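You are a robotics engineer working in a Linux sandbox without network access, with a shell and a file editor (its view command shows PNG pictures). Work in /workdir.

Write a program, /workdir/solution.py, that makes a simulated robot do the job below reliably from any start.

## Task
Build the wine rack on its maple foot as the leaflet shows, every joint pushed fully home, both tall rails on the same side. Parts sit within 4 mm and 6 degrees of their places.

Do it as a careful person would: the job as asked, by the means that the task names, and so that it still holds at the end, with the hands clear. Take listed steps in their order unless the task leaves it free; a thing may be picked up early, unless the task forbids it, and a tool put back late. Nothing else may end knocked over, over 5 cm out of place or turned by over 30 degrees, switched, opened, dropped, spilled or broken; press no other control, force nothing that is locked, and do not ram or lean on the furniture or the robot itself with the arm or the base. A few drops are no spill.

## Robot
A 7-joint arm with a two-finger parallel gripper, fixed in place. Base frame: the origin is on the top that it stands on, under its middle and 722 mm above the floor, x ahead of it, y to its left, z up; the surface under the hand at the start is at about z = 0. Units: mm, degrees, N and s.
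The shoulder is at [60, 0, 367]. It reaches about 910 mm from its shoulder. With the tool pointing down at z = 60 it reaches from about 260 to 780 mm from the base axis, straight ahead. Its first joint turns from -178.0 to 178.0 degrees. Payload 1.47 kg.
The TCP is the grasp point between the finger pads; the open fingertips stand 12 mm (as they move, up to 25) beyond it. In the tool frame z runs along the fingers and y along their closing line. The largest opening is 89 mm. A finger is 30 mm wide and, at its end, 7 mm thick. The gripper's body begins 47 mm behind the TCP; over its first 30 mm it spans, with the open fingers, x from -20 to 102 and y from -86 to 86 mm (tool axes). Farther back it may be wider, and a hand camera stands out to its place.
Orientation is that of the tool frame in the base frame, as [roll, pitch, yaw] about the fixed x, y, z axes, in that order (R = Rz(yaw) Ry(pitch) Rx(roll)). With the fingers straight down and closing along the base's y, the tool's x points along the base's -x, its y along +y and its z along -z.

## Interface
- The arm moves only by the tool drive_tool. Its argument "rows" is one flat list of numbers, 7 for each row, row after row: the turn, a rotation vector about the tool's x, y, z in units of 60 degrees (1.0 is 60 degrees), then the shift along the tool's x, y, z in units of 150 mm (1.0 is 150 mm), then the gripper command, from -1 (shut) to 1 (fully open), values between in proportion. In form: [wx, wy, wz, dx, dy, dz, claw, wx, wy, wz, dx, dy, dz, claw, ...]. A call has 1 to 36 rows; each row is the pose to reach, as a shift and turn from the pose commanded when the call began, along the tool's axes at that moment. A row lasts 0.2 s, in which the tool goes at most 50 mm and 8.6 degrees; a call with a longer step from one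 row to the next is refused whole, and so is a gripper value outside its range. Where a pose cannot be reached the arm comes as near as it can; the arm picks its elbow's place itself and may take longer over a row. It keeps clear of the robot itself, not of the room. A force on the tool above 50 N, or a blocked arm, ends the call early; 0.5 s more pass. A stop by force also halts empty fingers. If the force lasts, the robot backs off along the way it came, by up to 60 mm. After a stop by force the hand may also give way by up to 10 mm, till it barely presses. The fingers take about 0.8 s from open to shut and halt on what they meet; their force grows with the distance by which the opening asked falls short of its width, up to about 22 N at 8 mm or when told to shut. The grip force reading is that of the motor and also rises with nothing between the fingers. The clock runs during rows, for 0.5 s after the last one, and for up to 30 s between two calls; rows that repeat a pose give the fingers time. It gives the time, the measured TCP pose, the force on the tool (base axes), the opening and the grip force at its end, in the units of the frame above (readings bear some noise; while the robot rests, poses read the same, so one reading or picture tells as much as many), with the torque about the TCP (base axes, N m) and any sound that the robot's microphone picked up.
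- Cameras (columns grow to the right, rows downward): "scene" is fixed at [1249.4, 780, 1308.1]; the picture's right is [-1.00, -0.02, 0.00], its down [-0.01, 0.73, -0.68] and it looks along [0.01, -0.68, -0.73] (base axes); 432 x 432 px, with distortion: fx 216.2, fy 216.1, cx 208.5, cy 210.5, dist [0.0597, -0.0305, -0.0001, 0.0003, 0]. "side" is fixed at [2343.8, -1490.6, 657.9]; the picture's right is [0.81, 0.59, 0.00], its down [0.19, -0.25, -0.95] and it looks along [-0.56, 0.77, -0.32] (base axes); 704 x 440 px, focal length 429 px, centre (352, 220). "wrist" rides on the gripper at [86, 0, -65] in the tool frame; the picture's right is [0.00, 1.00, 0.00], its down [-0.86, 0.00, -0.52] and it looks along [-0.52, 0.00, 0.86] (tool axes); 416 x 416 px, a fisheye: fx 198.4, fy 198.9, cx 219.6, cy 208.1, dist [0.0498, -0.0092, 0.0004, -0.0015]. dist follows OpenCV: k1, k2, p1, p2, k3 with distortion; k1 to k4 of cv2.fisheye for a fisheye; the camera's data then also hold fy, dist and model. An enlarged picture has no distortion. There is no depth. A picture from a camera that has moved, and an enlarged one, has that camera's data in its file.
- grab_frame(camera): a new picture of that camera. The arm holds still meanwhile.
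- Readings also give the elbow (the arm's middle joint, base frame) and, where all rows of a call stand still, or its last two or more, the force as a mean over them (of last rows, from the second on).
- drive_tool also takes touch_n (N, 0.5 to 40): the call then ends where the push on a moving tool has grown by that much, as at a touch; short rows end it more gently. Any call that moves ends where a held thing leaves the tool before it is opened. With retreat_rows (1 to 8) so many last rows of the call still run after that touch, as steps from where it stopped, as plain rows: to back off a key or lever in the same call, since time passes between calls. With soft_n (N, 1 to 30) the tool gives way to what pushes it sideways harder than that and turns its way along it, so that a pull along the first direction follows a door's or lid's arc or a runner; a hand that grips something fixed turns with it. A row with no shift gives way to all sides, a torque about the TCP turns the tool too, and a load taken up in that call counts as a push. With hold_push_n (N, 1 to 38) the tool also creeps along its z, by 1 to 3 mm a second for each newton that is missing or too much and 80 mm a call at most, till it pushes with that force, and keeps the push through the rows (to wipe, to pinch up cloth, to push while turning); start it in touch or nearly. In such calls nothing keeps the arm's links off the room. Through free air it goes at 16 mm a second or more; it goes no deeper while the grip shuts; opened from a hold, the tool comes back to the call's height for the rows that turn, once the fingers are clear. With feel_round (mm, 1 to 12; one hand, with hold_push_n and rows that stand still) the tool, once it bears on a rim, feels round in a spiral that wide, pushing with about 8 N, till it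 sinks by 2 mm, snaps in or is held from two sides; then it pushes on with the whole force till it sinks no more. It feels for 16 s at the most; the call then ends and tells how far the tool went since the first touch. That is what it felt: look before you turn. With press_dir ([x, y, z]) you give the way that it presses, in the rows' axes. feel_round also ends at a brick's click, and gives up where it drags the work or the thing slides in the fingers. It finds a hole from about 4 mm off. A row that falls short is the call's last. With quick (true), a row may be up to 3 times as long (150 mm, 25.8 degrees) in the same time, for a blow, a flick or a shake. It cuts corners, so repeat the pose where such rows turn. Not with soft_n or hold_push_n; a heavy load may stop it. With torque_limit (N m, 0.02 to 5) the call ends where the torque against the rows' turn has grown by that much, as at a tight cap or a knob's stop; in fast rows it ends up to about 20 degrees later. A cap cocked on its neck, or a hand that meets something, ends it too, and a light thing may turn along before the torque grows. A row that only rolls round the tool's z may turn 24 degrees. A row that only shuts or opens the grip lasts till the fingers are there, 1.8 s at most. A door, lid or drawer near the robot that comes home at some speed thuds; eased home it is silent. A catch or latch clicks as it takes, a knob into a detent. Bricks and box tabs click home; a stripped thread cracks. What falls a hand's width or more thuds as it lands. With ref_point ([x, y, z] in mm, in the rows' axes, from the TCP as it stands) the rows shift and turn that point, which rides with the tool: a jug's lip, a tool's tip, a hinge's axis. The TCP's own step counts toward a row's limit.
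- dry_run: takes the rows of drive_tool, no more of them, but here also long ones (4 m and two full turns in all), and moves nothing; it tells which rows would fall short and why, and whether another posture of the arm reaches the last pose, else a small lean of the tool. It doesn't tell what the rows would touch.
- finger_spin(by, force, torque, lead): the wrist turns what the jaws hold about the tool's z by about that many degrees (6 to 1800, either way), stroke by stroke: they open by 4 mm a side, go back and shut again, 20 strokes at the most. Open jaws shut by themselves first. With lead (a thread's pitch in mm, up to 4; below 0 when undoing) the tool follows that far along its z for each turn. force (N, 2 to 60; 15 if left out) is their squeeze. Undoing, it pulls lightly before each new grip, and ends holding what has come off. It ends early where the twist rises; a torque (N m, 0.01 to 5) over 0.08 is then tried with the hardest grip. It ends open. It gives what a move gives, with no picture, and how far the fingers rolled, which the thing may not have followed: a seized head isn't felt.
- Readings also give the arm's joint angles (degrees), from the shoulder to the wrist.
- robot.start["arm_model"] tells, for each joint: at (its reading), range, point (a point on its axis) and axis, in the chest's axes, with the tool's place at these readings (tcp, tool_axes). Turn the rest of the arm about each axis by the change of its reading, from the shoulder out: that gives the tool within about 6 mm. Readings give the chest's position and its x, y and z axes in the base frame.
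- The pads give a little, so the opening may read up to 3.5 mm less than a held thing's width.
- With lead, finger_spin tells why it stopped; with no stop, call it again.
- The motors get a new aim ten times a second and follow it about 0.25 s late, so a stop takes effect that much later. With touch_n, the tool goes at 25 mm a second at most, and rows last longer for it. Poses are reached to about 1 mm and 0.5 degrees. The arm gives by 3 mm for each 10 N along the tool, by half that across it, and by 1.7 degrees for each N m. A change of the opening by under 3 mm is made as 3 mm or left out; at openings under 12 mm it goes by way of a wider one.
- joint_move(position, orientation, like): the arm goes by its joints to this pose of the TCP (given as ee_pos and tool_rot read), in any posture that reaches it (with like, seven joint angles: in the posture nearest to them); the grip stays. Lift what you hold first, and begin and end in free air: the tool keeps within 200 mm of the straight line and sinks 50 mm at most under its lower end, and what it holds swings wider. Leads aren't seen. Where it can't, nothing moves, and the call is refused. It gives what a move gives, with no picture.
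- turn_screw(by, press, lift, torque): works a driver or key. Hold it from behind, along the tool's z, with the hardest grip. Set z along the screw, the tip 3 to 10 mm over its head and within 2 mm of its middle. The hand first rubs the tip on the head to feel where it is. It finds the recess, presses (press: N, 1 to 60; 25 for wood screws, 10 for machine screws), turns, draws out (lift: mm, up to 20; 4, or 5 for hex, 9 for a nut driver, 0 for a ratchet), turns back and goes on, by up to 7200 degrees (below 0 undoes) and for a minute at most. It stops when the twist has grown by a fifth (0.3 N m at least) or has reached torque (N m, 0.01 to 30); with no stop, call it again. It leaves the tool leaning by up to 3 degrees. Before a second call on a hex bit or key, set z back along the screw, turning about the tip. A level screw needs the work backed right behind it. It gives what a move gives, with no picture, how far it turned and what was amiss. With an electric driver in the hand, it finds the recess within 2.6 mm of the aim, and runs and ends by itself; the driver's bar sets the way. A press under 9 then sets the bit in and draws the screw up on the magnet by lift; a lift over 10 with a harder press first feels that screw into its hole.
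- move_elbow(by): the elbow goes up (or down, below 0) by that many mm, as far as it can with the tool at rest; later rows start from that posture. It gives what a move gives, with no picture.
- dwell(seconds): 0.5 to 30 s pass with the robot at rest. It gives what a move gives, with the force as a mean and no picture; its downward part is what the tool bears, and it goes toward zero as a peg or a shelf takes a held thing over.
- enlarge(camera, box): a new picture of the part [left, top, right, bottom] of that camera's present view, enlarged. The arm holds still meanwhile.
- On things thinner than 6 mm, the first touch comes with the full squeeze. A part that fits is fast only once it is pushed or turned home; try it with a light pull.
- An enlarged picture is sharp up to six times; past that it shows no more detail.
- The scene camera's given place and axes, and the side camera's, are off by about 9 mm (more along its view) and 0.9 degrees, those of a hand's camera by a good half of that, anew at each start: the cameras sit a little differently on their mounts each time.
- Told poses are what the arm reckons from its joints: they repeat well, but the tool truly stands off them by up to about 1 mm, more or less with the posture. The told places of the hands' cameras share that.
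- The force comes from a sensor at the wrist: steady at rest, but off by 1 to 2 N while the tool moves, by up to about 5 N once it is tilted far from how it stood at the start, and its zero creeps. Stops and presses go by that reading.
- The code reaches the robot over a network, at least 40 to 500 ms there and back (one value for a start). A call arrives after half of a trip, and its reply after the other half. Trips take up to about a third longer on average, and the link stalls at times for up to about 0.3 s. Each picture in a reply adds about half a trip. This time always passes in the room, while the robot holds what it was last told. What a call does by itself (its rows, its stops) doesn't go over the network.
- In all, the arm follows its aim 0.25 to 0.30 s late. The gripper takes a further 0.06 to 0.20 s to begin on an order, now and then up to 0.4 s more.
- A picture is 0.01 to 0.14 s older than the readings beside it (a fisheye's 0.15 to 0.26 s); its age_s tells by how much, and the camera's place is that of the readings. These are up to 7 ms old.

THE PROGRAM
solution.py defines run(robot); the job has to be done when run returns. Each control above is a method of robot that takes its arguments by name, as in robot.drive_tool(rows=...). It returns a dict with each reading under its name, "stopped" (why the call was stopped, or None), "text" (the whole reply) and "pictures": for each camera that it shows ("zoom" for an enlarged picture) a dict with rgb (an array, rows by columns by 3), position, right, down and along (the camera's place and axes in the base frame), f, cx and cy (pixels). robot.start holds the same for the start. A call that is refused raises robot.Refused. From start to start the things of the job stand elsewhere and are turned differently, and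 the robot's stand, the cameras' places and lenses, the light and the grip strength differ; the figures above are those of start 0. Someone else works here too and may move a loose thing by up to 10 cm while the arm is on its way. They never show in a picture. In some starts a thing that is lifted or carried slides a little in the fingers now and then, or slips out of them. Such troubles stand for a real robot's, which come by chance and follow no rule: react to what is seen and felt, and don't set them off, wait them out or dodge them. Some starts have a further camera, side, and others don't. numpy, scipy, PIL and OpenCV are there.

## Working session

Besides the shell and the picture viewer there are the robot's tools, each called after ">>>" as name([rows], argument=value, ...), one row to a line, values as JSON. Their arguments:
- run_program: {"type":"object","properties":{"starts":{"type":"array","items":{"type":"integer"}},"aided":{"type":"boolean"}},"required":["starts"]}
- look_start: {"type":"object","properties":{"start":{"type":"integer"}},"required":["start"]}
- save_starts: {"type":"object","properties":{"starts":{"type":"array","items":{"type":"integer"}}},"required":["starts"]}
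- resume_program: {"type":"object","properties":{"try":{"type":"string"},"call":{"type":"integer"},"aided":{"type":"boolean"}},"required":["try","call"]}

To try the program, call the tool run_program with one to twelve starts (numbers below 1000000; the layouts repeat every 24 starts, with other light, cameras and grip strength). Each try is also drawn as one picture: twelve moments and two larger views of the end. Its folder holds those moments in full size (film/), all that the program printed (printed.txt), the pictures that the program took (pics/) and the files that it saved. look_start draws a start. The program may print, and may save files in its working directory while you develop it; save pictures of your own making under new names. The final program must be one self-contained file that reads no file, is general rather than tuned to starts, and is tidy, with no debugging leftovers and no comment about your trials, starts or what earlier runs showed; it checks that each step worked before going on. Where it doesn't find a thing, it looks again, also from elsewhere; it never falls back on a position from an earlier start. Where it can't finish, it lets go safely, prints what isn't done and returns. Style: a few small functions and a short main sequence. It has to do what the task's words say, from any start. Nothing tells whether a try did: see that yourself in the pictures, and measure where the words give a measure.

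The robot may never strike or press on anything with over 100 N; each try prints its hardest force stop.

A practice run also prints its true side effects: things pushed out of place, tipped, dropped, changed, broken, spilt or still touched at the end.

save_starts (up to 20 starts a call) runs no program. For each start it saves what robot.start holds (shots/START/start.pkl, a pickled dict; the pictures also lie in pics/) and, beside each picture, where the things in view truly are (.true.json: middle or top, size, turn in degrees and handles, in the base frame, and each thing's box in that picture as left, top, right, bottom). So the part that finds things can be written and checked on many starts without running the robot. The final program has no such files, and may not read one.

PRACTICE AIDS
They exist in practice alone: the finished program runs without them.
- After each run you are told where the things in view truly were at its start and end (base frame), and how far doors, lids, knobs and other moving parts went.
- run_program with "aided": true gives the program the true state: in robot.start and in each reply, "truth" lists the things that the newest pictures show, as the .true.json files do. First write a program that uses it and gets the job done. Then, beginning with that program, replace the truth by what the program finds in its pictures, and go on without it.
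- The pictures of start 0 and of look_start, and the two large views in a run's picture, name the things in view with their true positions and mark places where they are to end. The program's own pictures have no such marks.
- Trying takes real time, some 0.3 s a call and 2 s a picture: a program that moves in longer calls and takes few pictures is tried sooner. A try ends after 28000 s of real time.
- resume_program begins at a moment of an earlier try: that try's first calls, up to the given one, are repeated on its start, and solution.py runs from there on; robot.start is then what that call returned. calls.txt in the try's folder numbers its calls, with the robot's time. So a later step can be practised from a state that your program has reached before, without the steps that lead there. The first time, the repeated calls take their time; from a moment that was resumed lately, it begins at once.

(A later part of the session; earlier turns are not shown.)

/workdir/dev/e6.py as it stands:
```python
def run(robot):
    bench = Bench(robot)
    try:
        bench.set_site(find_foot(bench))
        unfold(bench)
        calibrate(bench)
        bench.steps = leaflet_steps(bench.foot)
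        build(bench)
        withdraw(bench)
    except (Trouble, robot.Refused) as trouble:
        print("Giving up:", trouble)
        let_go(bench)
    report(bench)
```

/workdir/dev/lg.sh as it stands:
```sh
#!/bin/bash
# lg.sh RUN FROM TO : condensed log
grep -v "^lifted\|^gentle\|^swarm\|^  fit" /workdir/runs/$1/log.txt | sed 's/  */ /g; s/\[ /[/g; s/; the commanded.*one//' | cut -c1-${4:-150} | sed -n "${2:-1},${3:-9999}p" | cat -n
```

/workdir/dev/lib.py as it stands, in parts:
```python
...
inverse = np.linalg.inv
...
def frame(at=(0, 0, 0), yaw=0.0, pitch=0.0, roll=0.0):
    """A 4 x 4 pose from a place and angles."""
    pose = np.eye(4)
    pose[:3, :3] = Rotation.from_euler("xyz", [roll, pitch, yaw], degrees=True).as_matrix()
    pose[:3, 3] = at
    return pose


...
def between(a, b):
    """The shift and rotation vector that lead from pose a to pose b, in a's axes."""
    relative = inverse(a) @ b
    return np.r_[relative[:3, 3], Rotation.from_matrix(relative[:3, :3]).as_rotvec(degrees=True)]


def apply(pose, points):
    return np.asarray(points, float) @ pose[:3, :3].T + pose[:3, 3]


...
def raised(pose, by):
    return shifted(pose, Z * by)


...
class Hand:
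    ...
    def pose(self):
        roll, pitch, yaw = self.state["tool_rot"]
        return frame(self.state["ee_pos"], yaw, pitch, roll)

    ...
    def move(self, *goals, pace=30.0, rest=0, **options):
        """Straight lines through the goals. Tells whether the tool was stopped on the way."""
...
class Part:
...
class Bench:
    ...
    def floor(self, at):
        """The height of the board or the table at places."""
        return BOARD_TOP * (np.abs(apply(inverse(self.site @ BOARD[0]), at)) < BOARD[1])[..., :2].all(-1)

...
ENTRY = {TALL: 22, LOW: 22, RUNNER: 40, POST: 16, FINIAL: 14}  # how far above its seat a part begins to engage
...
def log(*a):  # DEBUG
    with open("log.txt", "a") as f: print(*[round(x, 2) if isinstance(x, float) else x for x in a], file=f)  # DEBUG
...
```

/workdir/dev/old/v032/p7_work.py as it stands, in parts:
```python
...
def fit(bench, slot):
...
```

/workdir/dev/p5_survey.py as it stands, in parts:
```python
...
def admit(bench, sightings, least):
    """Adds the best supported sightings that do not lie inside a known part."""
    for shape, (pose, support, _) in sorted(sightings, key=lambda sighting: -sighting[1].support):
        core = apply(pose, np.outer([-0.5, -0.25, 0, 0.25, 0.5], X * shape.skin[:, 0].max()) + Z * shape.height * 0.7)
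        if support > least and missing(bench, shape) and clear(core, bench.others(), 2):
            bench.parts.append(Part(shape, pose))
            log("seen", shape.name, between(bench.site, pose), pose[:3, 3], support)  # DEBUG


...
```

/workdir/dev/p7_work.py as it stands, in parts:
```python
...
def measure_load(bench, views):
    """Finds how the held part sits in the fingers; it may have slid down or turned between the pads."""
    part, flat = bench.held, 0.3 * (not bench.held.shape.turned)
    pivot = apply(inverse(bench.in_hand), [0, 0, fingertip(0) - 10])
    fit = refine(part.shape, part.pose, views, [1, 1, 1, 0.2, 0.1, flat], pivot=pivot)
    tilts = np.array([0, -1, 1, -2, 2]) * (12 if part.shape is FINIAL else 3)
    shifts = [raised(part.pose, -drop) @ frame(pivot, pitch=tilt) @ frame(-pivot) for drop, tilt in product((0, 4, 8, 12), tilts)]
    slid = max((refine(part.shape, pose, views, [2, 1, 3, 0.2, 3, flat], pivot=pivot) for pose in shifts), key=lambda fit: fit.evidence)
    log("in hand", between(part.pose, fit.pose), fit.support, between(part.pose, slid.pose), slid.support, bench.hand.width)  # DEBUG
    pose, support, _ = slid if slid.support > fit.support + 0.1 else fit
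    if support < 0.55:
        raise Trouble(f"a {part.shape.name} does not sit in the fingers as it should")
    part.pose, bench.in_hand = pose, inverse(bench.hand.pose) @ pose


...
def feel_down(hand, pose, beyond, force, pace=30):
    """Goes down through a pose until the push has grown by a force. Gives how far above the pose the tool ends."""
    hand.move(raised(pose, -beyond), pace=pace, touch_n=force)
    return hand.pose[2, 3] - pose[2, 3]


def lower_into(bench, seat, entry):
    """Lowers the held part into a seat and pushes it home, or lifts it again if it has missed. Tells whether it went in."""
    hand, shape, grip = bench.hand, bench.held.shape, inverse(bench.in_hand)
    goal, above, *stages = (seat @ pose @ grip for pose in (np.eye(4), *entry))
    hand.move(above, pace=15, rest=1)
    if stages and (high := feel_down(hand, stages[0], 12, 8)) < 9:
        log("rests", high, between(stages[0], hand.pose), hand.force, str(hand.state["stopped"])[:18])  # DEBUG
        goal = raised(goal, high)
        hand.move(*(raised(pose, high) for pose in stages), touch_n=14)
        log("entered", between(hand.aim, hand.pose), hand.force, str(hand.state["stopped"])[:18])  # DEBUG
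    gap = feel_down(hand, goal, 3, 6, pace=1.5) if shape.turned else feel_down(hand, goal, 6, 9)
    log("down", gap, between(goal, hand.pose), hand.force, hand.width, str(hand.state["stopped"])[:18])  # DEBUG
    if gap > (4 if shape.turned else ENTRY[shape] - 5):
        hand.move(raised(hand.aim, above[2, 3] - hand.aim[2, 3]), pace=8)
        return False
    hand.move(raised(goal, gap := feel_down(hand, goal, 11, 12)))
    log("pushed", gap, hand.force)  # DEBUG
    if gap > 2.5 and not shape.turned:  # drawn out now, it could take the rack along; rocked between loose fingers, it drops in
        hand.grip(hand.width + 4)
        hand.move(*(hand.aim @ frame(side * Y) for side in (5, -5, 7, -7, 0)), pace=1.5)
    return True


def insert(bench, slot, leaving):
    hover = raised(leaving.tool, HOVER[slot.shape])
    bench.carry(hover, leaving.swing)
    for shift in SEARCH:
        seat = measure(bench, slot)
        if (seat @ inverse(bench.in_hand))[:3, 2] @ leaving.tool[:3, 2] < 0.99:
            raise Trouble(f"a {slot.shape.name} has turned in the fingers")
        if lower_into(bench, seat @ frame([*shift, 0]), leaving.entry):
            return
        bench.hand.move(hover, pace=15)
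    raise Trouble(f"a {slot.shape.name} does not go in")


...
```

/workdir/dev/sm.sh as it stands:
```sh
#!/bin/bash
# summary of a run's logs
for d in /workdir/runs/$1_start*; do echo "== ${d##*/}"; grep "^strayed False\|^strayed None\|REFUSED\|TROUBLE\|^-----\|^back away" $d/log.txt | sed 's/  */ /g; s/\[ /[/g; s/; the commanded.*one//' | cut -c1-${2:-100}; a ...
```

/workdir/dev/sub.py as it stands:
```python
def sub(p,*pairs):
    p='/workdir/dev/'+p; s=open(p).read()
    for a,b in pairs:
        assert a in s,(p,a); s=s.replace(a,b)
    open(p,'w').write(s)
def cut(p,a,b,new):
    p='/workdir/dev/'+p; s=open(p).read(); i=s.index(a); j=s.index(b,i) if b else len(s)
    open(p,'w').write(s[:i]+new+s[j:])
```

```bash
cd /workdir/dev; cat > t56.py <<'EOF'
import glob,numpy as np
np.set_printoptions(precision=2,suppress=True,linewidth=200)
Z={}
for run in sorted(glob.glob('/workdir/runs/08[057]_start*')+glob.glob('/workdir/runs/075_start*')):
    if run.endswith(('085_start3013','085_start3006','2404')): continue
    L=[l.replace('[',' ').replace(']',' ').split() for l in open(run+'/log.txt') if not l.startswith(('lifted','gentle'))]
    for i,w in enumerate(L):
        if w[0]=='=====': k=w[1]; head=w
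        if w[0]=='seen' and w[1] in('low','tall','runner'):
            z=float(w[4+(w[1]!='runner')])
            if abs(z)<6: Z.setdefault(w[1],[]).append(z)
        if w[0]=='in' and k!='finial':
            v=np.array(w[2:],float)
            if v[13]>v[6]+0.035:
                nx=[x[0]+' '+x[1] for x in L[i+1:i+7] if x[0] in('rests','down','pushed')]
                print(run[-14:],k,v[:3],v[6],v[7:10],v[11],v[13],nx)
for k,z in Z.items(): print(k,np.mean(z),np.std(z),np.min(z),np.max(z))
EOF
python t56.py
```

```text
/075_start2401 tall [ 0.28 -0.85 -0.67] 0.5 [ -0.2    0.61 -15.19] -0.17 0.76 ['rests 3.01', 'down 1.28', 'pushed 1.28']
/075_start2401 runner [ 0.54  0.12 -0.25] 0.85 [ 0.39  0.13 -0.04] 0.55 0.89 ['down 1.2', 'pushed 1.3']
/075_start2403 post [-0.32 -0.14  0.25] 0.84 [-0.45 -0.09  0.1 ] -0.01 0.92 ['down 0.06', 'pushed 0.06']
/075_start2406 post [-0.   -0.17 -0.37] 0.89 [ 0.24 -0.43 -0.41] -0.12 0.94 ['down 0.3', 'pushed 0.1']
/075_start2409 runner [-1.26  0.04  1.12] 0.73 [ 0.44  0.21 -0.48] -3.45 0.93 ['down -0.09', 'pushed -0.09']
/075_start2411 post [ 0.18 -0.13 -0.12] 0.79 [-0.09  0.49 -0.73] -0.13 0.86 ['down 0.93', 'pushed 0.43']
/075_start2413 post [ 0.03  0.46 -0.01] 0.83 [0.34 0.37 0.18] -0.08 0.92 ['down 0.31', 'pushed -0.29']
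/075_start2413 low [ 0.38 -0.4   0.73] 0.8 [ 2.95 -0.18  0.5 ] -3.86 0.93 ['rests -1.78', 'down 1.28', 'pushed 1.28']
/075_start2422 low [-0.11  0.06  0.49] 0.86 [-0.92  0.01  1.93] 0.37 0.93 ['rests -3.24', 'down 1.38', 'pushed 0.58']
/080_start3002 tall [-1.09  0.49 -0.96] 0.78 [-0.17  0.36 -5.41] 0.22 0.83 ['rests 3.08', 'down 1.24', 'pushed 0.74']
/080_start3005 post [-0.19  0.74 -0.07] 0.88 [ 0.52  0.76 -0.46] -0.64 0.93 ['down 1.24', 'pushed 1.24']
/080_start3014 post [-0.56  1.12 -0.46] 0.76 [-1.33  0.61 -0.3 ] 0.47 0.83 ['down 0.65', 'pushed 0.35']
/080_start3018 low [ 0.27  0.37 -0.18] 0.87 [-0.94  0.35 -1.1 ] 0.61 0.91 ['rests -0.72', 'down 1.25', 'pushed 1.25']
/085_start3009 runner [-0.24  0.43 -0.36] 0.69 [ 0.98  0.35 -6.83] -1.69 0.96 ['down 0.32', 'pushed 0.32']
/085_start3012 post [-0.17  0.01 -0.13] 0.83 [0.34 0.06 0.4 ] 0.03 0.9 ['down 0.15', 'pushed 0.05']
/085_start3016 runner [ 0.22  0.25 -0.97] 0.78 [ 0.71  0.34 -2.38] -1.01 0.91 ['down -0.06', 'pushed -0.06']
/085_start3020 runner [0.41 0.33 0.14] 0.91 [ 0.48  0.34 -0.34] -0.32 0.97 ['down 0.28', 'pushed 0.48']
/087_start3006 tall [-0.53  0.19 -0.08] 0.54 [  0.22   0.27 -15.8 ] -0.14 0.92 ['rests -1.48', 'down 1.25', 'pushed 1.05']
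/087_start3006 low [0.35 0.41 0.12] 0.55 [ 0.58  0.84 -6.24] 0.05 0.94 ['rests -1.83', 'down 1.4', 'pushed 1.3']
/087_start3006 post [ 0.91 -0.19 -1.32] 0.9 [ 3.08 -0.08 -1.5 ] -1.18 0.97 ['down 0.7', 'pushed 0.7']
/087_start3013 low [ 0.1  -0.05  0.34] 0.79 [ 2.35 -0.24  0.61] -3.26 0.92 ['rests -1.66', 'down 1.58', 'pushed 1.48']
/087_start3022 low [-0.22  0.44 -0.54] 0.52 [  0.36   0.39 -11.57] 0.02 0.9 ['rests -0.65', 'down 0.91', 'pushed 0.81']
/087_start3022 post [-0.65 -0.15 -0.12] 0.81 [ 0.79 -0.1  -0.29] -0.98 0.89 ['down 0.7', 'pushed 0.7']
/087_start3022 low [ 0.56 -0.11  0.35] 0.71 [-1.45  0.02 -3.95] 4.58 0.88 ['rests -1.02', 'down 1.33', 'pushed 1.43']
/087_start3023 post [-0.85  0.69 -0.75] 0.81 [-0.99  0.73 -0.48] 0.29 0.86 ['down 0.05', 'pushed 0.05']
/087_start3023 low [-0.3  -0.21  0.11] 0.85 [-2.09 -0.21  2.3 ] 0.2 0.93 ['down 21.42']
/087_start3023 low [-0.46  0.2  -0.26] 0.84 [-2.27  0.21  2.03] 0.24 0.94 ['down 24.71']
/087_start3024 runner [ 0.16 -0.03 -1.33] 0.69 [-0.22 -0.05 -2.73] 1.22 0.95 ['down 0.16', 'pushed 0.06']
/087_start3024 low [0.07 0.21 0.45] 0.89 [-0.5   0.21  1.4 ] 0.23 0.93 ['rests -2.59', 'down 1.48', 'pushed 1.48']
/087_start3026 post [-0.09  0.42 -0.49] 0.82 [-0.8   0.04 -0.52] 0.38 0.87 ['down 0.25', 'pushed 0.05']
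/087_start3028 post [0.6  0.12 0.25] 0.85 [0.94 0.05 0.21] -0.3 0.91 ['down 0.11', 'pushed -0.49']
/087_start3029 post [-0.36  0.85 -0.18] 0.86 [-0.4   0.59 -0.69] -0.23 0.91 ['down 0.93', 'pushed 0.33']
/087_start3031 post [0.34 0.34 0.07] 0.84 [0.65 0.34 0.21] -0.1 0.9 ['down 0.1', 'pushed -0.1']
/087_start3031 post [ 0.93  0.07 -0.53] 0.79 [ 1.74  0.1  -0.46] -0.73 0.83 ['down 0.7', 'pushed 0.7']
low -1.249247311827957 0.3668501101989596 -2.06 -0.17
runner -0.3596296296296297 0.42678946278210544 -2.29 0.42
tall -0.2998780487804878 0.302552127749829 -1.13 0.4
```

```bash
cd /workdir/dev; python - <<'EOF'
from sub import sub
s=open('p7_work.py').read()
a=s.index('def lower_into'); b=s.index('def insert')
new='''def engage(hand, shape, goal, stages):
    """Feels the held part into its seat, through the stages of its entry. Tells whether it has found the way."""
    if shape.turned:
        gap = feel_down(hand, goal, 3, 6, pace=1.5)
        log("down", gap, between(goal, hand.pose), hand.force, hand.width, str(hand.state["stopped"])[:18])  # DEBUG
        return gap < 4
    high = feel_down(hand, stages[0], 12, 8) if stages else 0
    log("rests", high, hand.force, str(hand.state["stopped"])[:18])  # DEBUG
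    if high > 9:
        return False
    if stages:
        hand.move(*(raised(pose, high) for pose in stages), touch_n=14)
        log("entered", between(hand.aim, hand.pose), hand.force, str(hand.state["stopped"])[:18])  # DEBUG
    gap = feel_down(hand, raised(goal, high), 6, 9)
    log("down", gap, between(goal, hand.pose), hand.force, hand.width, str(hand.state["stopped"])[:18])  # DEBUG
    return gap < ENTRY[shape] - 5


def lower_into(bench, seat, entry):
    """Lowers the held part into a seat and pushes it home, or lifts it again if it has missed. Tells whether it went in."""
    hand, shape, grip = bench.hand, bench.held.shape, inverse(bench.in_hand)
    goal, above, *stages = (seat @ pose @ grip for pose in (np.eye(4), *entry))
    hand.move(above, pace=15, rest=1)
    if not engage(hand, shape, goal, stages):
        hand.move(raised(hand.aim, above[2, 3] - hand.aim[2, 3]), pace=8)
        return False
    gap = feel_down(hand, goal, 14, 12)
    hand.move(raised(goal, gap))
    log("pushed", gap, hand.force)  # DEBUG
    if gap > 2.5 and not shape.turned:  # drawn out now, it could take the rack along; rocked between loose fingers, it drops in
        hand.grip(hand.width + 4)
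        hand.move(*(hand.aim @ frame(side * Y) for side in (5, -5, 7, -7, 0)), pace=1.5)
    return True


'''
print(s[a:b])
open('p7_work.py','w').write(s[:a]+new+s[b:])
sub('p7_work.py',('slid.support > fit.support + 0.1','slid.support > fit.support + 0.06'))
EOF
```

```text
def lower_into(bench, seat, entry):
    """Lowers the held part into a seat and pushes it home, or lifts it again if it has missed. Tells whether it went in."""
    hand, shape, grip = bench.hand, bench.held.shape, inverse(bench.in_hand)
    goal, above, *stages = (seat @ pose @ grip for pose in (np.eye(4), *entry))
    hand.move(above, pace=15, rest=1)
    if stages and (high := feel_down(hand, stages[0], 12, 8)) < 9:
        log("rests", high, between(stages[0], hand.pose), hand.force, str(hand.state["stopped"])[:18])  # DEBUG
        goal = raised(goal, high)
        hand.move(*(raised(pose, high) for pose in stages), touch_n=14)
        log("entered", between(hand.aim, hand.pose), hand.force, str(hand.state["stopped"])[:18])  # DEBUG
    gap = feel_down(hand, goal, 3, 6, pace=1.5) if shape.turned else feel_down(hand, goal, 6, 9)
    log("down", gap, between(goal, hand.pose), hand.force, hand.width, str(hand.state["stopped"])[:18])  # DEBUG
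    if gap > (4 if shape.turned else ENTRY[shape] - 5):
        hand.move(raised(hand.aim, above[2, 3] - hand.aim[2, 3]), pace=8)
        return False
    hand.move(raised(goal, gap := feel_down(hand, goal, 11, 12)))
    log("pushed", gap, hand.force)  # DEBUG
    if gap > 2.5 and not shape.turned:  # drawn out now, it could take the rack along; rocked between loose fingers, it drops in
        hand.grip(hand.width + 4)
        hand.move(*(hand.aim @ frame(side * Y) for side in (5, -5, 7, -7, 0)), pace=1.5)
    return True
```

```bash
cd /workdir/dev; python - <<'EOF'
from sub import sub
s=open('p7_work.py').read()
a=s.index('def engage'); b=s.index('def insert')
new='''def engage(hand, shape, goal, stages):
    """Feels the held part into its seat, through the stages of its entry. Gives the goal as felt, or None after a miss."""
    if stages:
        high = feel_down(hand, stages[0], 12, 8)
        log("rests", high, hand.force, str(hand.state["stopped"])[:18])  # DEBUG
        if high > 9:
            return None
        goal = raised(goal, high)
        hand.move(*(raised(pose, high) for pose in stages), touch_n=14)
        log("entered", between(hand.aim, hand.pose), hand.force, str(hand.state["stopped"])[:18])  # DEBUG
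    gap = feel_down(hand, goal, 3, 6, pace=1.5) if shape.turned else feel_down(hand, goal, 6, 9)
    log("down", gap, between(goal, hand.pose), hand.force, hand.width, str(hand.state["stopped"])[:18])  # DEBUG
    return goal if gap < (4 if shape.turned else ENTRY[shape] - 5) else None


def lower_into(bench, seat, entry):
    """Lowers the held part into a seat and pushes it home, or lifts it again if it has missed. Tells whether it went in."""
    hand, shape, grip = bench.hand, bench.held.shape, inverse(bench.in_hand)
    goal, above, *stages = (seat @ pose @ grip for pose in (np.eye(4), *entry))
    hand.move(above, pace=15, rest=1)
    if (goal := engage(hand, shape, goal, stages)) is None:
        hand.move(raised(hand.aim, above[2, 3] - hand.aim[2, 3]), pace=8)
        return False
    gap = feel_down(hand, goal, 11, 12)
    hand.move(raised(goal, gap))
    log("pushed", gap, hand.force)  # DEBUG
    if gap > 2.5 and not shape.turned:  # drawn out now, it could take the rack along; rocked between loose fingers, it drops in
        hand.grip(hand.width + 4)
        hand.move(*(hand.aim @ frame(side * Y) for side in (5, -5, 7, -7, 0)), pace=1.5)
    return True


'''
open('p7_work.py','w').write(s[:a]+new+s[b:])
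sub('p5_survey.py',('''            bench.parts.append(Part(shape, pose))
''','''            sunk = bench.floor(pose[:3, 3]) - apply(pose, shape.skin)[:, 2].min()
            bench.parts.append(Part(shape, raised(pose, np.clip(sunk, 0, 2) * (not shape.turned))))
'''))
EOF
cd ..; dev/mk.sh dev/e6.py
```

```text
(no output)
```

>>> run_program(starts=[3030,3033,3034,3035,3036,3037,3038,3039,3040,3041,3042,3043])

```text
start 3030: the program ran to its end; ended at 789 s after 547 calls; force stops 0; side effects: none; picture: runs/088_start3030/film.png
truly, at the start (base frame, mm): tall notched rail middle [679.0, -148.0, 45.0], turned -135.0 degrees; low scalloped rail middle [718.0, -188.0, 35.0], turned -135.0 degrees; notched maple runner middle [406.0, 124.0, 25.0], turned 135.0 degrees; tall notched rail middle [758.0, -228.0, 45.0], turned -135.0 degrees; low scalloped rail middle [798.0, -267.0, 35.0], turned -135.0 degrees; notched maple runner middle [366.0, 164.0, 25.0], turned 135.0 degrees; turned walnut post middle [355.0, 324.0, 89.0], turned 135.0 degrees; red finial middle [439.0, 291.0, 27.0], turned 23.0 degrees; turned walnut post middle [305.0, 274.0, 89.0], turned 135.0 degrees; red finial middle [601.0, 86.0, 27.0], turned 148.0 degrees; turned walnut post middle [256.0, 225.0, 89.0], turned 135.0 degrees; red finial middle [246.0, 130.0, 27.0], turned -134.0 degrees; turned walnut post middle [206.0, 175.0, 89.0], turned 135.0 degrees; red finial middle [521.0, 168.0, 27.0], turned -113.0 degrees; maple rack foot middle [520.0, -32.0, 25.0], turned 135.0 degrees; wine rack parts board middle [541.0, -11.0, 15.0], turned 135.0 degrees
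truly, at the end (base frame, mm): tall notched rail middle [562.0, 11.0, 45.0], turned 135.0 degrees; low scalloped rail middle [477.0, -74.0, 35.0], turned 135.0 degrees; notched maple runner middle [612.0, -123.0, 146.0], turned 135.0 degrees; tall notched rail middle [562.0, 11.0, 166.0], turned -45.0 degrees; low scalloped rail middle [477.0, -74.0, 156.0], turned -45.0 degrees; notched maple runner middle [428.0, 60.0, 146.0], turned 135.0 degrees; turned walnut post middle [677.0, -57.0, 97.0], turned 83.0 degrees; red finial middle [546.0, -189.0, 174.0], turned 7.0 degrees; turned walnut post middle [493.0, 126.0, 97.0], turned 105.0 degrees; red finial middle [677.0, -57.0, 174.0], turned 158.0 degrees; turned walnut post middle [546.0, -189.0, 97.0], turned 78.0 degrees; red finial middle [362.0, -5.0, 174.0], turned 47.0 degrees; turned walnut post middle [362.0, -6.0, 97.0], turned 91.0 degrees; red finial middle [493.0, 127.0, 174.0], turned -84.0 degrees; maple rack foot middle [519.0, -31.0, 25.0], turned 135.0 degrees; wine rack parts board middle [541.0, -11.0, 15.0], turned 135.0 degrees
Trying again: the fingers met something on their way to a runner
The rack is built.

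start 3033: the simulator could not run this start; take another

start 3034: the program ran to its end; ended at 782 s after 553 calls; force stops 0; side effects: none; picture: runs/088_start3034/film.png
truly, at the start (base frame, mm): tall notched rail middle [375.0, -585.0, 45.0], turned 180.0 degrees; low scalloped rail middle [375.0, -641.0, 35.0], turned 180.0 degrees; notched maple runner middle [301.0, -203.0, 25.0], turned 96.0 degrees; tall notched rail middle [375.0, -697.0, 45.0], turned 180.0 degrees; low scalloped rail middle [375.0, -753.0, 35.0], turned 180.0 degrees; notched maple runner middle [375.0, -143.0, 25.0], turned 90.0 degrees; turned walnut post middle [480.0, -22.0, 89.0], turned 90.0 degrees; red finial middle [531.0, -108.0, 27.0], turned -36.0 degrees; turned walnut post middle [410.0, -22.0, 89.0], turned 90.0 degrees; red finial middle [517.0, -229.0, 27.0], turned -102.0 degrees; turned walnut post middle [340.0, -22.0, 89.0], turned 90.0 degrees; red finial middle [552.0, -322.0, 12.0], turned -75.0 degrees; turned walnut post middle [270.0, -22.0, 89.0], turned 90.0 degrees; red finial middle [486.0, -75.0, 27.0], turned 100.0 degrees; maple rack foot middle [345.0, -390.0, 25.0], turned 90.0 degrees; wine rack parts board middle [375.0, -390.0, 15.0], turned 90.0 degrees
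truly, at the end (base frame, mm): tall notched rail middle [404.0, -389.0, 45.0], turned 90.0 degrees; low scalloped rail middle [284.0, -388.0, 35.0], turned 90.0 degrees; notched maple runner middle [344.0, -258.0, 146.0], turned 90.0 degrees; tall notched rail middle [404.0, -389.0, 166.0], turned -90.0 degrees; low scalloped rail middle [284.0, -388.0, 156.0], turned -90.0 degrees; notched maple runner middle [343.0, -519.0, 146.0], turned 90.0 degrees; turned walnut post middle [436.0, -519.0, 97.0], turned 31.0 degrees; red finial middle [251.0, -518.0, 174.0], turned -34.0 degrees; turned walnut post middle [437.0, -259.0, 97.0], turned 60.0 degrees; red finial middle [437.0, -259.0, 174.0], turned -97.0 degrees; turned walnut post middle [250.0, -518.0, 97.0], turned 14.0 degrees; red finial middle [437.0, -519.0, 174.0], turned 62.0 degrees; turned walnut post middle [251.0, -258.0, 97.0], turned 32.0 degrees; red finial middle [251.0, -258.0, 174.0], turned -77.0 degrees; maple rack foot middle [343.0, -388.0, 25.0], turned 90.0 degrees; wine rack parts board middle [375.0, -390.0, 15.0], turned 90.0 degrees
Trying again: a finial has turned in the fingers
The rack is built.

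start 3035: the program ran to its end; ended at 769 s after 488 calls; force stops 0; side effects: none; picture: runs/088_start3035/film.png
truly, at the start (base frame, mm): tall notched rail middle [679.0, -148.0, 45.0], turned -135.0 degrees; low scalloped rail middle [718.0, -188.0, 35.0], turned -135.0 degrees; notched maple runner middle [406.0, 124.0, 25.0], turned 135.0 degrees; tall notched rail middle [758.0, -228.0, 45.0], turned -135.0 degrees; low scalloped rail middle [798.0, -267.0, 35.0], turned -135.0 degrees; notched maple runner middle [366.0, 164.0, 25.0], turned 135.0 degrees; turned walnut post middle [355.0, 324.0, 89.0], turned 135.0 degrees; red finial middle [559.0, 134.0, 27.0], turned 135.0 degrees; turned walnut post middle [305.0, 274.0, 89.0], turned 135.0 degrees; red finial middle [407.0, 340.0, 27.0], turned 78.0 degrees; turned walnut post middle [256.0, 225.0, 89.0], turned 135.0 degrees; red finial middle [535.0, 214.0, 27.0], turned 37.0 degrees; turned walnut post middle [206.0, 175.0, 89.0], turned 135.0 degrees; red finial middle [224.0, 83.0, 27.0], turned 100.0 degrees; maple rack foot middle [520.0, -32.0, 25.0], turned 135.0 degrees; wine rack parts board middle [541.0, -11.0, 15.0], turned 135.0 degrees
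truly, at the end (base frame, mm): tall notched rail middle [561.0, 13.0, 45.0], turned 135.0 degrees; low scalloped rail middle [476.0, -73.0, 35.0], turned 135.0 degrees; notched maple runner middle [611.0, -121.0, 146.0], turned 135.0 degrees; tall notched rail middle [561.0, 13.0, 166.0], turned -45.0 degrees; low scalloped rail middle [476.0, -72.0, 156.0], turned -45.0 degrees; notched maple runner middle [427.0, 62.0, 146.0], turned 135.0 degrees; turned walnut post middle [676.0, -56.0, 97.0], turned 89.0 degrees; red finial middle [676.0, -56.0, 174.0], turned 164.0 degrees; turned walnut post middle [492.0, 128.0, 97.0], turned 105.0 degrees; red finial middle [545.0, -187.0, 174.0], turned 63.0 degrees; turned walnut post middle [545.0, -187.0, 97.0], turned 77.0 degrees; red finial middle [493.0, 128.0, 174.0], turned 38.0 degrees; turned walnut post middle [361.0, -4.0, 97.0], turned 90.0 degrees; red finial middle [361.0, -3.0, 174.0], turned 87.0 degrees; maple rack foot middle [518.0, -30.0, 25.0], turned 135.0 degrees; wine rack parts board middle [541.0, -10.0, 15.0], turned 135.0 degrees
The rack is built.

start 3036: the program ran to its end; ended at 726 s after 503 calls; force stops 0; side effects: none; picture: runs/088_start3036/film.png
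truly, at the start (base frame, mm): tall notched rail middle [375.0, -535.0, 45.0], turned 180.0 degrees; low scalloped rail middle [375.0, -591.0, 35.0], turned 180.0 degrees; notched maple runner middle [375.0, -150.0, 25.0], turned 90.0 degrees; tall notched rail middle [375.0, -647.0, 45.0], turned 180.0 degrees; low scalloped rail middle [375.0, -703.0, 35.0], turned 180.0 degrees; notched maple runner middle [375.0, -93.0, 25.0], turned 90.0 degrees; turned walnut post middle [480.0, 28.0, 89.0], turned 90.0 degrees; red finial middle [236.0, -111.0, 27.0], turned -15.0 degrees; turned walnut post middle [410.0, 28.0, 89.0], turned 90.0 degrees; red finial middle [216.0, -51.0, 27.0], turned -80.0 degrees; turned walnut post middle [340.0, 28.0, 89.0], turned 90.0 degrees; red finial middle [317.0, -17.0, 27.0], turned -134.0 degrees; turned walnut post middle [270.0, 28.0, 89.0], turned 90.0 degrees; red finial middle [260.0, -47.0, 27.0], turned -175.0 degrees; wine rack leaflet middle [89.0, -402.0, 133.0], turned 91.0 degrees; maple rack foot middle [345.0, -340.0, 25.0], turned 90.0 degrees
truly, at the end (base frame, mm): tall notched rail middle [405.0, -339.0, 45.0], turned 90.0 degrees; low scalloped rail middle [284.0, -338.0, 35.0], turned 90.0 degrees; notched maple runner middle [344.0, -468.0, 146.0], turned 90.0 degrees; tall notched rail middle [405.0, -339.0, 166.0], turned 90.0 degrees; low scalloped rail middle [285.0, -338.0, 156.0], turned -90.0 degrees; notched maple runner middle [346.0, -208.0, 146.0], turned 89.0 degrees; turned walnut post middle [437.0, -469.0, 97.0], turned 45.0 degrees; red finial middle [437.0, -469.0, 174.0], turned -16.0 degrees; turned walnut post middle [439.0, -209.0, 97.0], turned 59.0 degrees; red finial middle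 [253.0, -207.0, 174.0], turned -97.0 degrees; turned walnut post middle [251.0, -468.0, 97.0], turned 14.0 degrees; red finial middle [438.0, -209.0, 174.0], turned 149.0 degrees; turned walnut post middle [253.0, -207.0, 97.0], turned 32.0 degrees; red finial middle [251.0, -467.0, 174.0], turned 169.0 degrees; maple rack foot middle [344.0, -338.0, 25.0], turned 90.0 degrees; wine rack parts board middle [375.0, -340.0, 15.0], turned 90.0 degrees
The rack is built.

start 3037: the program ran to its end; ended at 938 s after 542 calls; force stops 0; side effects: none; picture: runs/088_start3037/film.png
truly, at the start (base frame, mm): tall notched rail middle [375.0, -585.0, 45.0], turned 180.0 degrees; low scalloped rail middle [375.0, -641.0, 35.0], turned 180.0 degrees; notched maple runner middle [375.0, -200.0, 25.0], turned 90.0 degrees; tall notched rail middle [375.0, -697.0, 45.0], turned 180.0 degrees; low scalloped rail middle [389.0, -767.0, 37.0], turned -9.0 degrees; notched maple runner middle [375.0, -143.0, 25.0], turned 90.0 degrees; turned walnut post middle [480.0, -22.0, 89.0], turned 90.0 degrees; red finial middle [295.0, -100.0, 27.0], turned 92.0 degrees; turned walnut post middle [410.0, -22.0, 89.0], turned 90.0 degrees; red finial middle [383.0, -65.0, 27.0], turned -59.0 degrees; turned walnut post middle [340.0, -22.0, 89.0], turned 90.0 degrees; red finial middle [185.0, 20.0, 12.0], turned -91.0 degrees; turned walnut post middle [270.0, -22.0, 89.0], turned 90.0 degrees; red finial middle [492.0, -252.0, 27.0], turned 5.0 degrees; wine rack parts board middle [375.0, -390.0, 15.0], turned 90.0 degrees; maple rack foot middle [345.0, -390.0, 25.0], turned 90.0 degrees
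truly, at the end (base frame, mm): tall notched rail middle [404.0, -388.0, 45.0], turned 90.0 degrees; low scalloped rail middle [284.0, -388.0, 35.0], turned 90.0 degrees; notched maple runner middle [344.0, -518.0, 146.0], turned 90.0 degrees; tall notched rail middle [404.0, -388.0, 166.0], turned -90.0 degrees; low scalloped rail middle [284.0, -388.0, 156.0], turned 90.0 degrees; notched maple runner middle [344.0, -258.0, 146.0], turned 90.0 degrees; turned walnut post middle [437.0, -518.0, 97.0], turned 31.0 degrees; red finial middle [252.0, -518.0, 174.0], turned 91.0 degrees; turned walnut post middle [437.0, -258.0, 97.0], turned 60.0 degrees; red finial middle [437.0, -257.0, 174.0], turned 2.0 degrees; turned walnut post middle [251.0, -518.0, 97.0], turned 14.0 degrees; red finial middle [251.0, -258.0, 174.0], turned 120.0 degrees; turned walnut post middle [251.0, -258.0, 97.0], turned 30.0 degrees; red finial middle [438.0, -518.0, 174.0], turned 6.0 degrees; maple rack foot middle [344.0, -388.0, 25.0], turned 90.0 degrees; wine rack parts board middle [374.0, -390.0, 15.0], turned 90.0 degrees
The rack is built.

start 3038: the program ran to its end; ended at 1441 s after 966 calls; force stops 0; side effects: none; picture: runs/088_start3038/film.png
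truly, at the start (base frame, mm): tall notched rail middle [375.0, -585.0, 45.0], turned 180.0 degrees; low scalloped rail middle [375.0, -641.0, 35.0], turned 180.0 degrees; notched maple runner middle [375.0, -200.0, 25.0], turned 90.0 degrees; tall notched rail middle [375.0, -697.0, 45.0], turned 180.0 degrees; low scalloped rail middle [375.0, -753.0, 35.0], turned 180.0 degrees; notched maple runner middle [375.0, -143.0, 25.0], turned 90.0 degrees; turned walnut post middle [480.0, -22.0, 89.0], turned 90.0 degrees; red finial middle [549.0, -238.0, 15.0], turned -154.0 degrees; turned walnut post middle [410.0, -22.0, 89.0], turned 90.0 degrees; red finial middle [549.0, -352.0, 15.0], turned -15.0 degrees; turned walnut post middle [340.0, -22.0, 89.0], turned 90.0 degrees; red finial middle [508.0, -284.0, 27.0], turned -108.0 degrees; turned walnut post middle [270.0, -22.0, 89.0], turned 90.0 degrees; red finial middle [201.0, -234.0, 15.0], turned -66.0 degrees
truly, at the end (base frame, mm): tall notched rail middle [405.0, -390.0, 45.0], turned 90.0 degrees; low scalloped rail middle [285.0, -389.0, 35.0], turned 90.0 degrees; notched maple runner middle [346.0, -259.0, 146.0], turned 90.0 degrees; tall notched rail middle [405.0, -390.0, 166.0], turned -90.0 degrees; low scalloped rail middle [285.0, -389.0, 156.0], turned -90.0 degrees; notched maple runner middle [345.0, -519.0, 146.0], turned 90.0 degrees; turned walnut post middle [437.0, -520.0, 97.0], turned 31.0 degrees; red finial middle [252.0, -518.0, 174.0], turned 24.0 degrees; turned walnut post middle [439.0, -260.0, 97.0], turned 59.0 degrees; red finial middle [438.0, -520.0, 174.0], turned 149.0 degrees; turned walnut post middle [251.0, -519.0, 97.0], turned 24.0 degrees; red finial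 middle [439.0, -259.0, 174.0], turned -90.0 degrees; turned walnut post middle [253.0, -259.0, 97.0], turned 33.0 degrees; red finial middle [386.0, -314.0, 27.0], turned 156.0 degrees; maple rack foot middle [345.0, -389.0, 25.0], turned 90.0 degrees; wine rack parts board middle [375.0, -390.0, 15.0], turned 90.0 degrees
Trying again: the arm was stopped on its way: the held thing left the tool; the commanded pose is now the measured one
Trying again: a runner does not sit in the fingers as it should
Trying again: the arm was stopped on its way: the held thing left the tool; the commanded pose is now the measured one
Trying again: no finial is to be had
Trying again: no finial is to be had
Trying again: no finial is to be had
Trying again: no finial is to be had
Trying again: no finial is to be had
Trying again: no finial is to be had
Trying again: no finial is to be had
Trying again: no finial is to be had
Trying again: no finial is to be had
Trying again: no finial is to be had
Trying again: no finial is to be had
Trying again: no finial is to be had
Not fitted: 1 x finial

start 3039: the program ran to its end; ended at 754 s after 542 calls; force stops 0; side effects: none; picture: runs/088_start3039/film.png
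truly, at the start (base frame, mm): tall notched rail middle [679.0, -148.0, 45.0], turned -135.0 degrees; low scalloped rail middle [718.0, -188.0, 35.0], turned -135.0 degrees; notched maple runner middle [406.0, 124.0, 25.0], turned 135.0 degrees; tall notched rail middle [758.0, -228.0, 45.0], turned -135.0 degrees; low scalloped rail middle [798.0, -267.0, 35.0], turned -135.0 degrees; notched maple runner middle [366.0, 164.0, 25.0], turned 135.0 degrees; turned walnut post middle [355.0, 324.0, 89.0], turned 135.0 degrees; red finial middle [197.0, 117.0, 27.0], turned 66.0 degrees; turned walnut post middle [305.0, 274.0, 89.0], turned 135.0 degrees; red finial middle [591.0, 96.0, 27.0], turned -62.0 degrees; turned walnut post middle [256.0, 225.0, 89.0], turned 135.0 degrees; red finial middle [506.0, 224.0, 27.0], turned 150.0 degrees; turned walnut post middle [206.0, 175.0, 89.0], turned 135.0 degrees; red finial middle [306.0, 169.0, 27.0], turned -167.0 degrees
truly, at the end (base frame, mm): tall notched rail middle [560.0, 12.0, 45.0], turned 135.0 degrees; low scalloped rail middle [476.0, -73.0, 35.0], turned 135.0 degrees; notched maple runner middle [610.0, -123.0, 146.0], turned 135.0 degrees; tall notched rail middle [561.0, 12.0, 166.0], turned -45.0 degrees; low scalloped rail middle [476.0, -73.0, 156.0], turned -45.0 degrees; notched maple runner middle [426.0, 61.0, 146.0], turned 135.0 degrees; turned walnut post middle [676.0, -57.0, 97.0], turned 91.0 degrees; red finial middle [360.0, -4.0, 174.0], turned 123.0 degrees; turned walnut post middle [492.0, 127.0, 97.0], turned 105.0 degrees; red finial middle [676.0, -57.0, 174.0], turned -41.0 degrees; turned walnut post middle [544.0, -188.0, 97.0], turned 76.0 degrees; red finial middle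 [492.0, 127.0, 174.0], turned 149.0 degrees; turned walnut post middle [361.0, -4.0, 97.0], turned 90.0 degrees; red finial middle [545.0, -188.0, 174.0], turned -167.0 degrees; maple rack foot middle [518.0, -31.0, 25.0], turned 135.0 degrees; wine rack parts board middle [541.0, -11.0, 15.0], turned 135.0 degrees
Trying again: a tall rail is not in the fingers
The rack is built.

start 3040: the program ran to its end; ended at 735 s after 528 calls; force stops 0; side effects: none; picture: runs/088_start3040/film.png
truly, at the start (base frame, mm): tall notched rail middle [375.0, -585.0, 45.0], turned 180.0 degrees; low scalloped rail middle [375.0, -641.0, 35.0], turned 180.0 degrees; notched maple runner middle [375.0, -200.0, 25.0], turned 90.0 degrees; tall notched rail middle [375.0, -697.0, 45.0], turned 180.0 degrees; low scalloped rail middle [375.0, -753.0, 35.0], turned 180.0 degrees; notched maple runner middle [375.0, -143.0, 25.0], turned 90.0 degrees; turned walnut post middle [480.0, -22.0, 89.0], turned 90.0 degrees; red finial middle [514.0, -117.0, 27.0], turned -68.0 degrees; turned walnut post middle [410.0, -22.0, 89.0], turned 90.0 degrees; red finial middle [190.0, -194.0, 12.0], turned -106.0 degrees; turned walnut post middle [340.0, -22.0, 89.0], turned 90.0 degrees; red finial middle [466.0, -104.0, 27.0], turned 10.0 degrees; turned walnut post middle [270.0, -22.0, 89.0], turned 90.0 degrees; red finial middle [423.0, -76.0, 27.0], turned -153.0 degrees; wine rack parts board middle [375.0, -390.0, 15.0], turned 90.0 degrees; maple rack foot middle [345.0, -390.0, 25.0], turned 90.0 degrees
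truly, at the end (base frame, mm): tall notched rail middle [404.0, -389.0, 45.0], turned 90.0 degrees; low scalloped rail middle [284.0, -389.0, 35.0], turned 90.0 degrees; notched maple runner middle [344.0, -519.0, 146.0], turned 90.0 degrees; tall notched rail middle [404.0, -389.0, 166.0], turned -90.0 degrees; low scalloped rail middle [284.0, -389.0, 156.0], turned -90.0 degrees; notched maple runner middle [344.0, -259.0, 146.0], turned 90.0 degrees; turned walnut post middle [437.0, -519.0, 97.0], turned 31.0 degrees; red finial middle [437.0, -259.0, 174.0], turned -69.0 degrees; turned walnut post middle [437.0, -259.0, 97.0], turned 60.0 degrees; red finial middle [437.0, -519.0, 174.0], turned -121.0 degrees; turned walnut post middle [251.0, -519.0, 97.0], turned 32.0 degrees; red finial middle [251.0, -519.0, 174.0], turned 10.0 degrees; turned walnut post middle [251.0, -259.0, 97.0], turned 45.0 degrees; red finial middle [252.0, -258.0, 174.0], turned -18.0 degrees; maple rack foot middle [344.0, -389.0, 25.0], turned 90.0 degrees; wine rack parts board middle [375.0, -390.0, 15.0], turned 90.0 degrees
The rack is built.

start 3041: the program ran to its end; ended at 738 s after 506 calls; force stops 0; side effects: none; picture: runs/088_start3041/film.png
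truly, at the start (base frame, mm): tall notched rail middle [375.0, -585.0, 45.0], turned 180.0 degrees; low scalloped rail middle [375.0, -641.0, 35.0], turned -180.0 degrees; notched maple runner middle [375.0, -200.0, 25.0], turned 90.0 degrees; tall notched rail middle [375.0, -697.0, 45.0], turned 180.0 degrees; low scalloped rail middle [375.0, -753.0, 35.0], turned -180.0 degrees; notched maple runner middle [375.0, -143.0, 25.0], turned 90.0 degrees; turned walnut post middle [480.0, -22.0, 89.0], turned 90.0 degrees; turned walnut post middle [410.0, -22.0, 89.0], turned 90.0 degrees; red finial middle [502.0, -405.0, 27.0], turned 131.0 degrees; turned walnut post middle [340.0, -22.0, 89.0], turned 90.0 degrees; red finial middle [427.0, 35.0, 12.0], turned 169.0 degrees; turned walnut post middle [270.0, -22.0, 89.0], turned 90.0 degrees; red finial middle [237.0, -115.0, 27.0], turned 72.0 degrees; wine rack leaflet middle [16.0, -405.0, 133.0], turned 79.0 degrees; maple rack foot middle [345.0, -390.0, 25.0], turned 90.0 degrees; wine rack parts board middle [375.0, -390.0, 15.0], turned 90.0 degrees
truly, at the end (base frame, mm): tall notched rail middle [404.0, -388.0, 45.0], turned 90.0 degrees; low scalloped rail middle [284.0, -389.0, 35.0], turned 90.0 degrees; notched maple runner middle [345.0, -518.0, 146.0], turned 90.0 degrees; tall notched rail middle [404.0, -388.0, 166.0], turned -90.0 degrees; low scalloped rail middle [284.0, -388.0, 156.0], turned -90.0 degrees; notched maple runner middle [344.0, -258.0, 146.0], turned 90.0 degrees; turned walnut post middle [438.0, -518.0, 97.0], turned 31.0 degrees; red finial middle [252.0, -519.0, 174.0], turned 124.0 degrees; turned walnut post middle [437.0, -258.0, 97.0], turned 60.0 degrees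; red finial middle [437.0, -258.0, 174.0], turned 161.0 degrees; turned walnut post middle [252.0, -519.0, 97.0], turned 13.0 degrees; red finial middle [438.0, -518.0, 174.0], turned 30.0 degrees; turned walnut post middle [251.0, -259.0, 97.0], turned 32.0 degrees; red finial middle [251.0, -258.0, 174.0], turned 77.0 degrees; maple rack foot middle [344.0, -388.0, 25.0], turned 90.0 degrees; wine rack parts board middle [375.0, -390.0, 15.0], turned 90.0 degrees
The rack is built.

start 3042: the program ran to its end; ended at 884 s after 514 calls; force stops 0; side effects: none; picture: runs/088_start3042/film.png
truly, at the start (base frame, mm): tall notched rail middle [375.0, -585.0, 45.0], turned 180.0 degrees; low scalloped rail middle [375.0, -641.0, 35.0], turned 180.0 degrees; notched maple runner middle [375.0, -200.0, 25.0], turned 90.0 degrees; tall notched rail middle [375.0, -697.0, 45.0], turned 180.0 degrees; low scalloped rail middle [375.0, -753.0, 35.0], turned 180.0 degrees; notched maple runner middle [375.0, -143.0, 25.0], turned 90.0 degrees; turned walnut post middle [480.0, -22.0, 89.0], turned 90.0 degrees; red finial middle [520.0, -179.0, 27.0], turned 78.0 degrees; turned walnut post middle [410.0, -22.0, 89.0], turned 90.0 degrees; red finial middle [534.0, -306.0, 27.0], turned -160.0 degrees; turned walnut post middle [340.0, -22.0, 89.0], turned 90.0 degrees; red finial middle [529.0, -52.0, 27.0], turned -168.0 degrees; turned walnut post middle [270.0, -22.0, 89.0], turned 90.0 degrees; red finial middle [188.0, -101.0, 12.0], turned -118.0 degrees; wine rack leaflet middle [68.0, -456.0, 133.0], turned 86.0 degrees; maple rack foot middle [345.0, -390.0, 25.0], turned 90.0 degrees
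truly, at the end (base frame, mm): tall notched rail middle [405.0, -388.0, 45.0], turned 90.0 degrees; low scalloped rail middle [285.0, -388.0, 35.0], turned 90.0 degrees; notched maple runner middle [345.0, -518.0, 146.0], turned 90.0 degrees; tall notched rail middle [405.0, -388.0, 166.0], turned -90.0 degrees; low scalloped rail middle [285.0, -388.0, 156.0], turned -90.0 degrees; notched maple runner middle [345.0, -258.0, 146.0], turned 90.0 degrees; turned walnut post middle [437.0, -518.0, 97.0], turned 31.0 degrees; red finial middle [439.0, -258.0, 174.0], turned 81.0 degrees; turned walnut post middle [438.0, -258.0, 97.0], turned 61.0 degrees; red finial middle [438.0, -518.0, 174.0], turned -143.0 degrees; turned walnut post middle [252.0, -518.0, 97.0], turned 13.0 degrees; red finial middle [252.0, -518.0, 174.0], turned 179.0 degrees; turned walnut post middle [252.0, -258.0, 97.0], turned 32.0 degrees; red finial middle [253.0, -258.0, 174.0], turned -158.0 degrees; maple rack foot middle [345.0, -388.0, 25.0], turned 90.0 degrees; wine rack parts board middle [375.0, -390.0, 15.0], turned 90.0 degrees
The rack is built.

start 3043: the program ran to its end; ended at 696 s after 502 calls; force stops 0; side effects: none; picture: runs/088_start3043/film.png
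truly, at the start (base frame, mm): tall notched rail middle [375.0, -535.0, 45.0], turned 180.0 degrees; low scalloped rail middle [375.0, -591.0, 35.0], turned 180.0 degrees; notched maple runner middle [375.0, -150.0, 25.0], turned 90.0 degrees; tall notched rail middle [375.0, -647.0, 45.0], turned 180.0 degrees; low scalloped rail middle [375.0, -703.0, 35.0], turned 180.0 degrees; notched maple runner middle [554.0, -146.0, 13.0], turned 178.0 degrees; turned walnut post middle [480.0, 28.0, 89.0], turned 90.0 degrees; red finial middle [510.0, -323.0, 27.0], turned -134.0 degrees; turned walnut post middle [410.0, 28.0, 89.0], turned 90.0 degrees; red finial middle [266.0, -86.0, 27.0], turned 87.0 degrees; turned walnut post middle [340.0, 28.0, 89.0], turned 90.0 degrees; red finial middle [450.0, -64.0, 27.0], turned 40.0 degrees; turned walnut post middle [270.0, 28.0, 89.0], turned 90.0 degrees; red finial middle [459.0, -114.0, 27.0], turned 180.0 degrees; wine rack leaflet middle [72.0, -458.0, 133.0], turned 98.0 degrees; maple rack foot middle [345.0, -340.0, 25.0], turned 90.0 degrees
truly, at the end (base frame, mm): tall notched rail middle [405.0, -339.0, 45.0], turned 90.0 degrees; low scalloped rail middle [284.0, -339.0, 35.0], turned 90.0 degrees; notched maple runner middle [345.0, -210.0, 146.0], turned -90.0 degrees; tall notched rail middle [405.0, -340.0, 166.0], turned 90.0 degrees; low scalloped rail middle [285.0, -339.0, 156.0], turned -90.0 degrees; notched maple runner middle [344.0, -469.0, 146.0], turned -90.0 degrees; turned walnut post middle [437.0, -470.0, 97.0], turned 45.0 degrees; red finial middle [438.0, -470.0, 174.0], turned -123.0 degrees; turned walnut post middle [438.0, -210.0, 97.0], turned 61.0 degrees; red finial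 middle [253.0, -210.0, 174.0], turned 74.0 degrees; turned walnut post middle [252.0, -469.0, 97.0], turned 14.0 degrees; red finial middle [252.0, -469.0, 174.0], turned 42.0 degrees; turned walnut post middle [252.0, -210.0, 97.0], turned 32.0 degrees; red finial middle [438.0, -209.0, 174.0], turned -178.0 degrees; maple rack foot middle [344.0, -339.0, 25.0], turned 90.0 degrees; wine rack parts board middle [375.0, -340.0, 15.0], turned 90.0 degrees
The rack is built.
```

```bash
cd /workdir; dev/sm.sh 088 100; dev/lg.sh 088_start3038 1 400 140 | grep -A32 "===== finial" | tail -n +20 | grep -v "leaflet\|rack \[" | head -36; grep "^gentle\|^lifted" runs/088_start3038/log.txt | tail -4; grep -n "TROUBLE" runs/088_start3038/log.txt | head -3 | cut -c1-80
```

```text
== 088_start3030
TROUBLE 359.0 [30. 192. 83.] the fingers met something on their way to a runner
strayed None [28. -2. 21. 124. 4. 70. -163.] [49. -2. 0. 124. 3. 70. -163.]
finial down 11.26;finial down 11.99;== 088_start3034
TROUBLE 664.8 [-90. 133. 219.] a finial has turned in the fingers
== 088_start3035
== 088_start3036
strayed False [-6. -0. 6. 103. 0. 77. 85.] [-28. 0. 29. 103. 0. 77. 85.]
== 088_start3037
----- finial [-159. 410. -1.] False [-19.72 0.53 -12.91 145.03 10.28 83.89] 46 55 0 46 55 0 818.5
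== 088_start3038
----- finial [-144. 156. 3.] True [-0.42 0. -29.73 0. -10. -0. ] 28 35 0 28 55 0 180.9
TROUBLE 204.1 [29. 82. 110.] the arm was stopped on its way: the held thing left the tool
TROUBLE 446.0 [0. -128. 218.] a runner does not sit in the fingers as it should
TROUBLE 540.8 [85. 201. 170.] the arm was stopped on its way: the held thing left the tool
TROUBLE 903.7 [-117. -128. 227.] no finial is to be had
TROUBLE 939.7 [15. 280. 221.] no finial is to be had
TROUBLE 990.1 [10. 391. 221.] no finial is to be had
TROUBLE 1040.8 [10. 390. 221.] no finial is to be had
TROUBLE 1097.2 [15. 282. 221.] no finial is to be had
TROUBLE 1150.5 [15. 281. 222.] no finial is to be had
TROUBLE 1200.7 [15. 282. 221.] no finial is to be had
TROUBLE 1249.4 [15. 282. 221.] no finial is to be had
TROUBLE 1290.5 [15. 281. 221.] no finial is to be had
TROUBLE 1332.0 [15. 281. 221.] no finial is to be had
TROUBLE 1377.0 [15. 282. 222.] no finial is to be had
TROUBLE 1423.4 [15. 280. 221.] no finial is to be had
== 088_start3039
TROUBLE 111.2 [31. -195. 110.] a tall rail is not in the fingers
== 088_start3040
----- finial [-154. 196. -1.] False [-23.15 -0.08 -15.72 141.28 7.43 99.4 ] 44 55 0 32 55 0 215.4
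finial down 12.11;== 088_start3041
== 088_start3042
----- finial [-156. 289. -1.] False [-19.55 -0.02 -14.47 -150.47 1.28 -96.4 ] 35 55 0 41 55 0 771.5
== 088_start3043
   177	strayed True [-57. 39. 18. 79. -4. 74. 52.] [-43. 38. -2. 80. 9. 74. 45.]
   178	in hand [0.35 0.33 -0.56 -0. 0. 0. ] 0.95 [-0.08 0.32 -1.49 0. 0.47 0. ] 0.96 23.7
   179	support runner [0.43 -0.3 0.27 0. -0. -0.09] 0.98
   180	down 0.37 [0. 1.17 -0.41 -0.03 0.1 -0.16] [0.2 1.7 5.9] 23.7 None
   181	pushed -2.03 [0.5 -0.1 1.3]
   182	verify [-0.25 -0.04 -0. 0.01 0.05 0. ] 0.94 [0.94 0.94 0.5 0.29 0.18]
   183	TROUBLE 903.7 [-117. -128. 227.] no finial is to be had
   186	seen finial [25.85 79.45 11.12 -0.56 90.04 0.56] [370.87 -310.65 23.12] 0.84
   187	TROUBLE 939.7 [15. 280. 221.] no finial is to be had
   190	seen finial [25.98 79.38 11.16 -0.42 90.04 0.42] [371.01 -310.72 23.16] 0.82
   191	TROUBLE 990.1 [10. 391. 221.] no finial is to be had
   194	seen finial [25.72 79.42 11.19 0.17 90.05 -0.17] [370.74 -310.68 23.19] 0.81
   195	TROUBLE 1040.8 [10. 390. 221.] no finial is to be had
   198	seen finial [25.58 77.75 11.82 -0.55 90.01 0.55] [370.6 -312.34 23.82] 0.75
   199	TROUBLE 1097.2 [15. 282. 221.] no finial is to be had
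   202	seen finial [55.07 70.2 17.06 -119.7 14.99 119.67] [400.08 -319.91 29.06] 0.79
   203	TROUBLE 1150.5 [15. 281. 222.] no finial is to be had
   206	seen finial [25.95 79.84 10.61 -0.57 89.99 0.57] [370.97 -310.26 22.61] 0.81
gentle [-4.  0.  6. -0. -5.  0.  3.] 301.63 301.44
gentle [-7.  0. 10. -0. -7.  0.  4.] 267.34 265.76
gentle [-14.   1.  20.  -0. -12.  -0.   8.] 198.02 199.48
gentle [-16.   3.  20.   0.  -9.  -1.   6.] 118.87 124.03
57:TROUBLE 204.1 [ 29.  82. 110.] the arm was stopped on its way: the held thing
115:TROUBLE 446.0 [   0. -128.  218.] a runner does not sit in the fingers as it
130:TROUBLE 540.8 [ 85. 201. 170.] the arm was stopped on its way: the held thin
```

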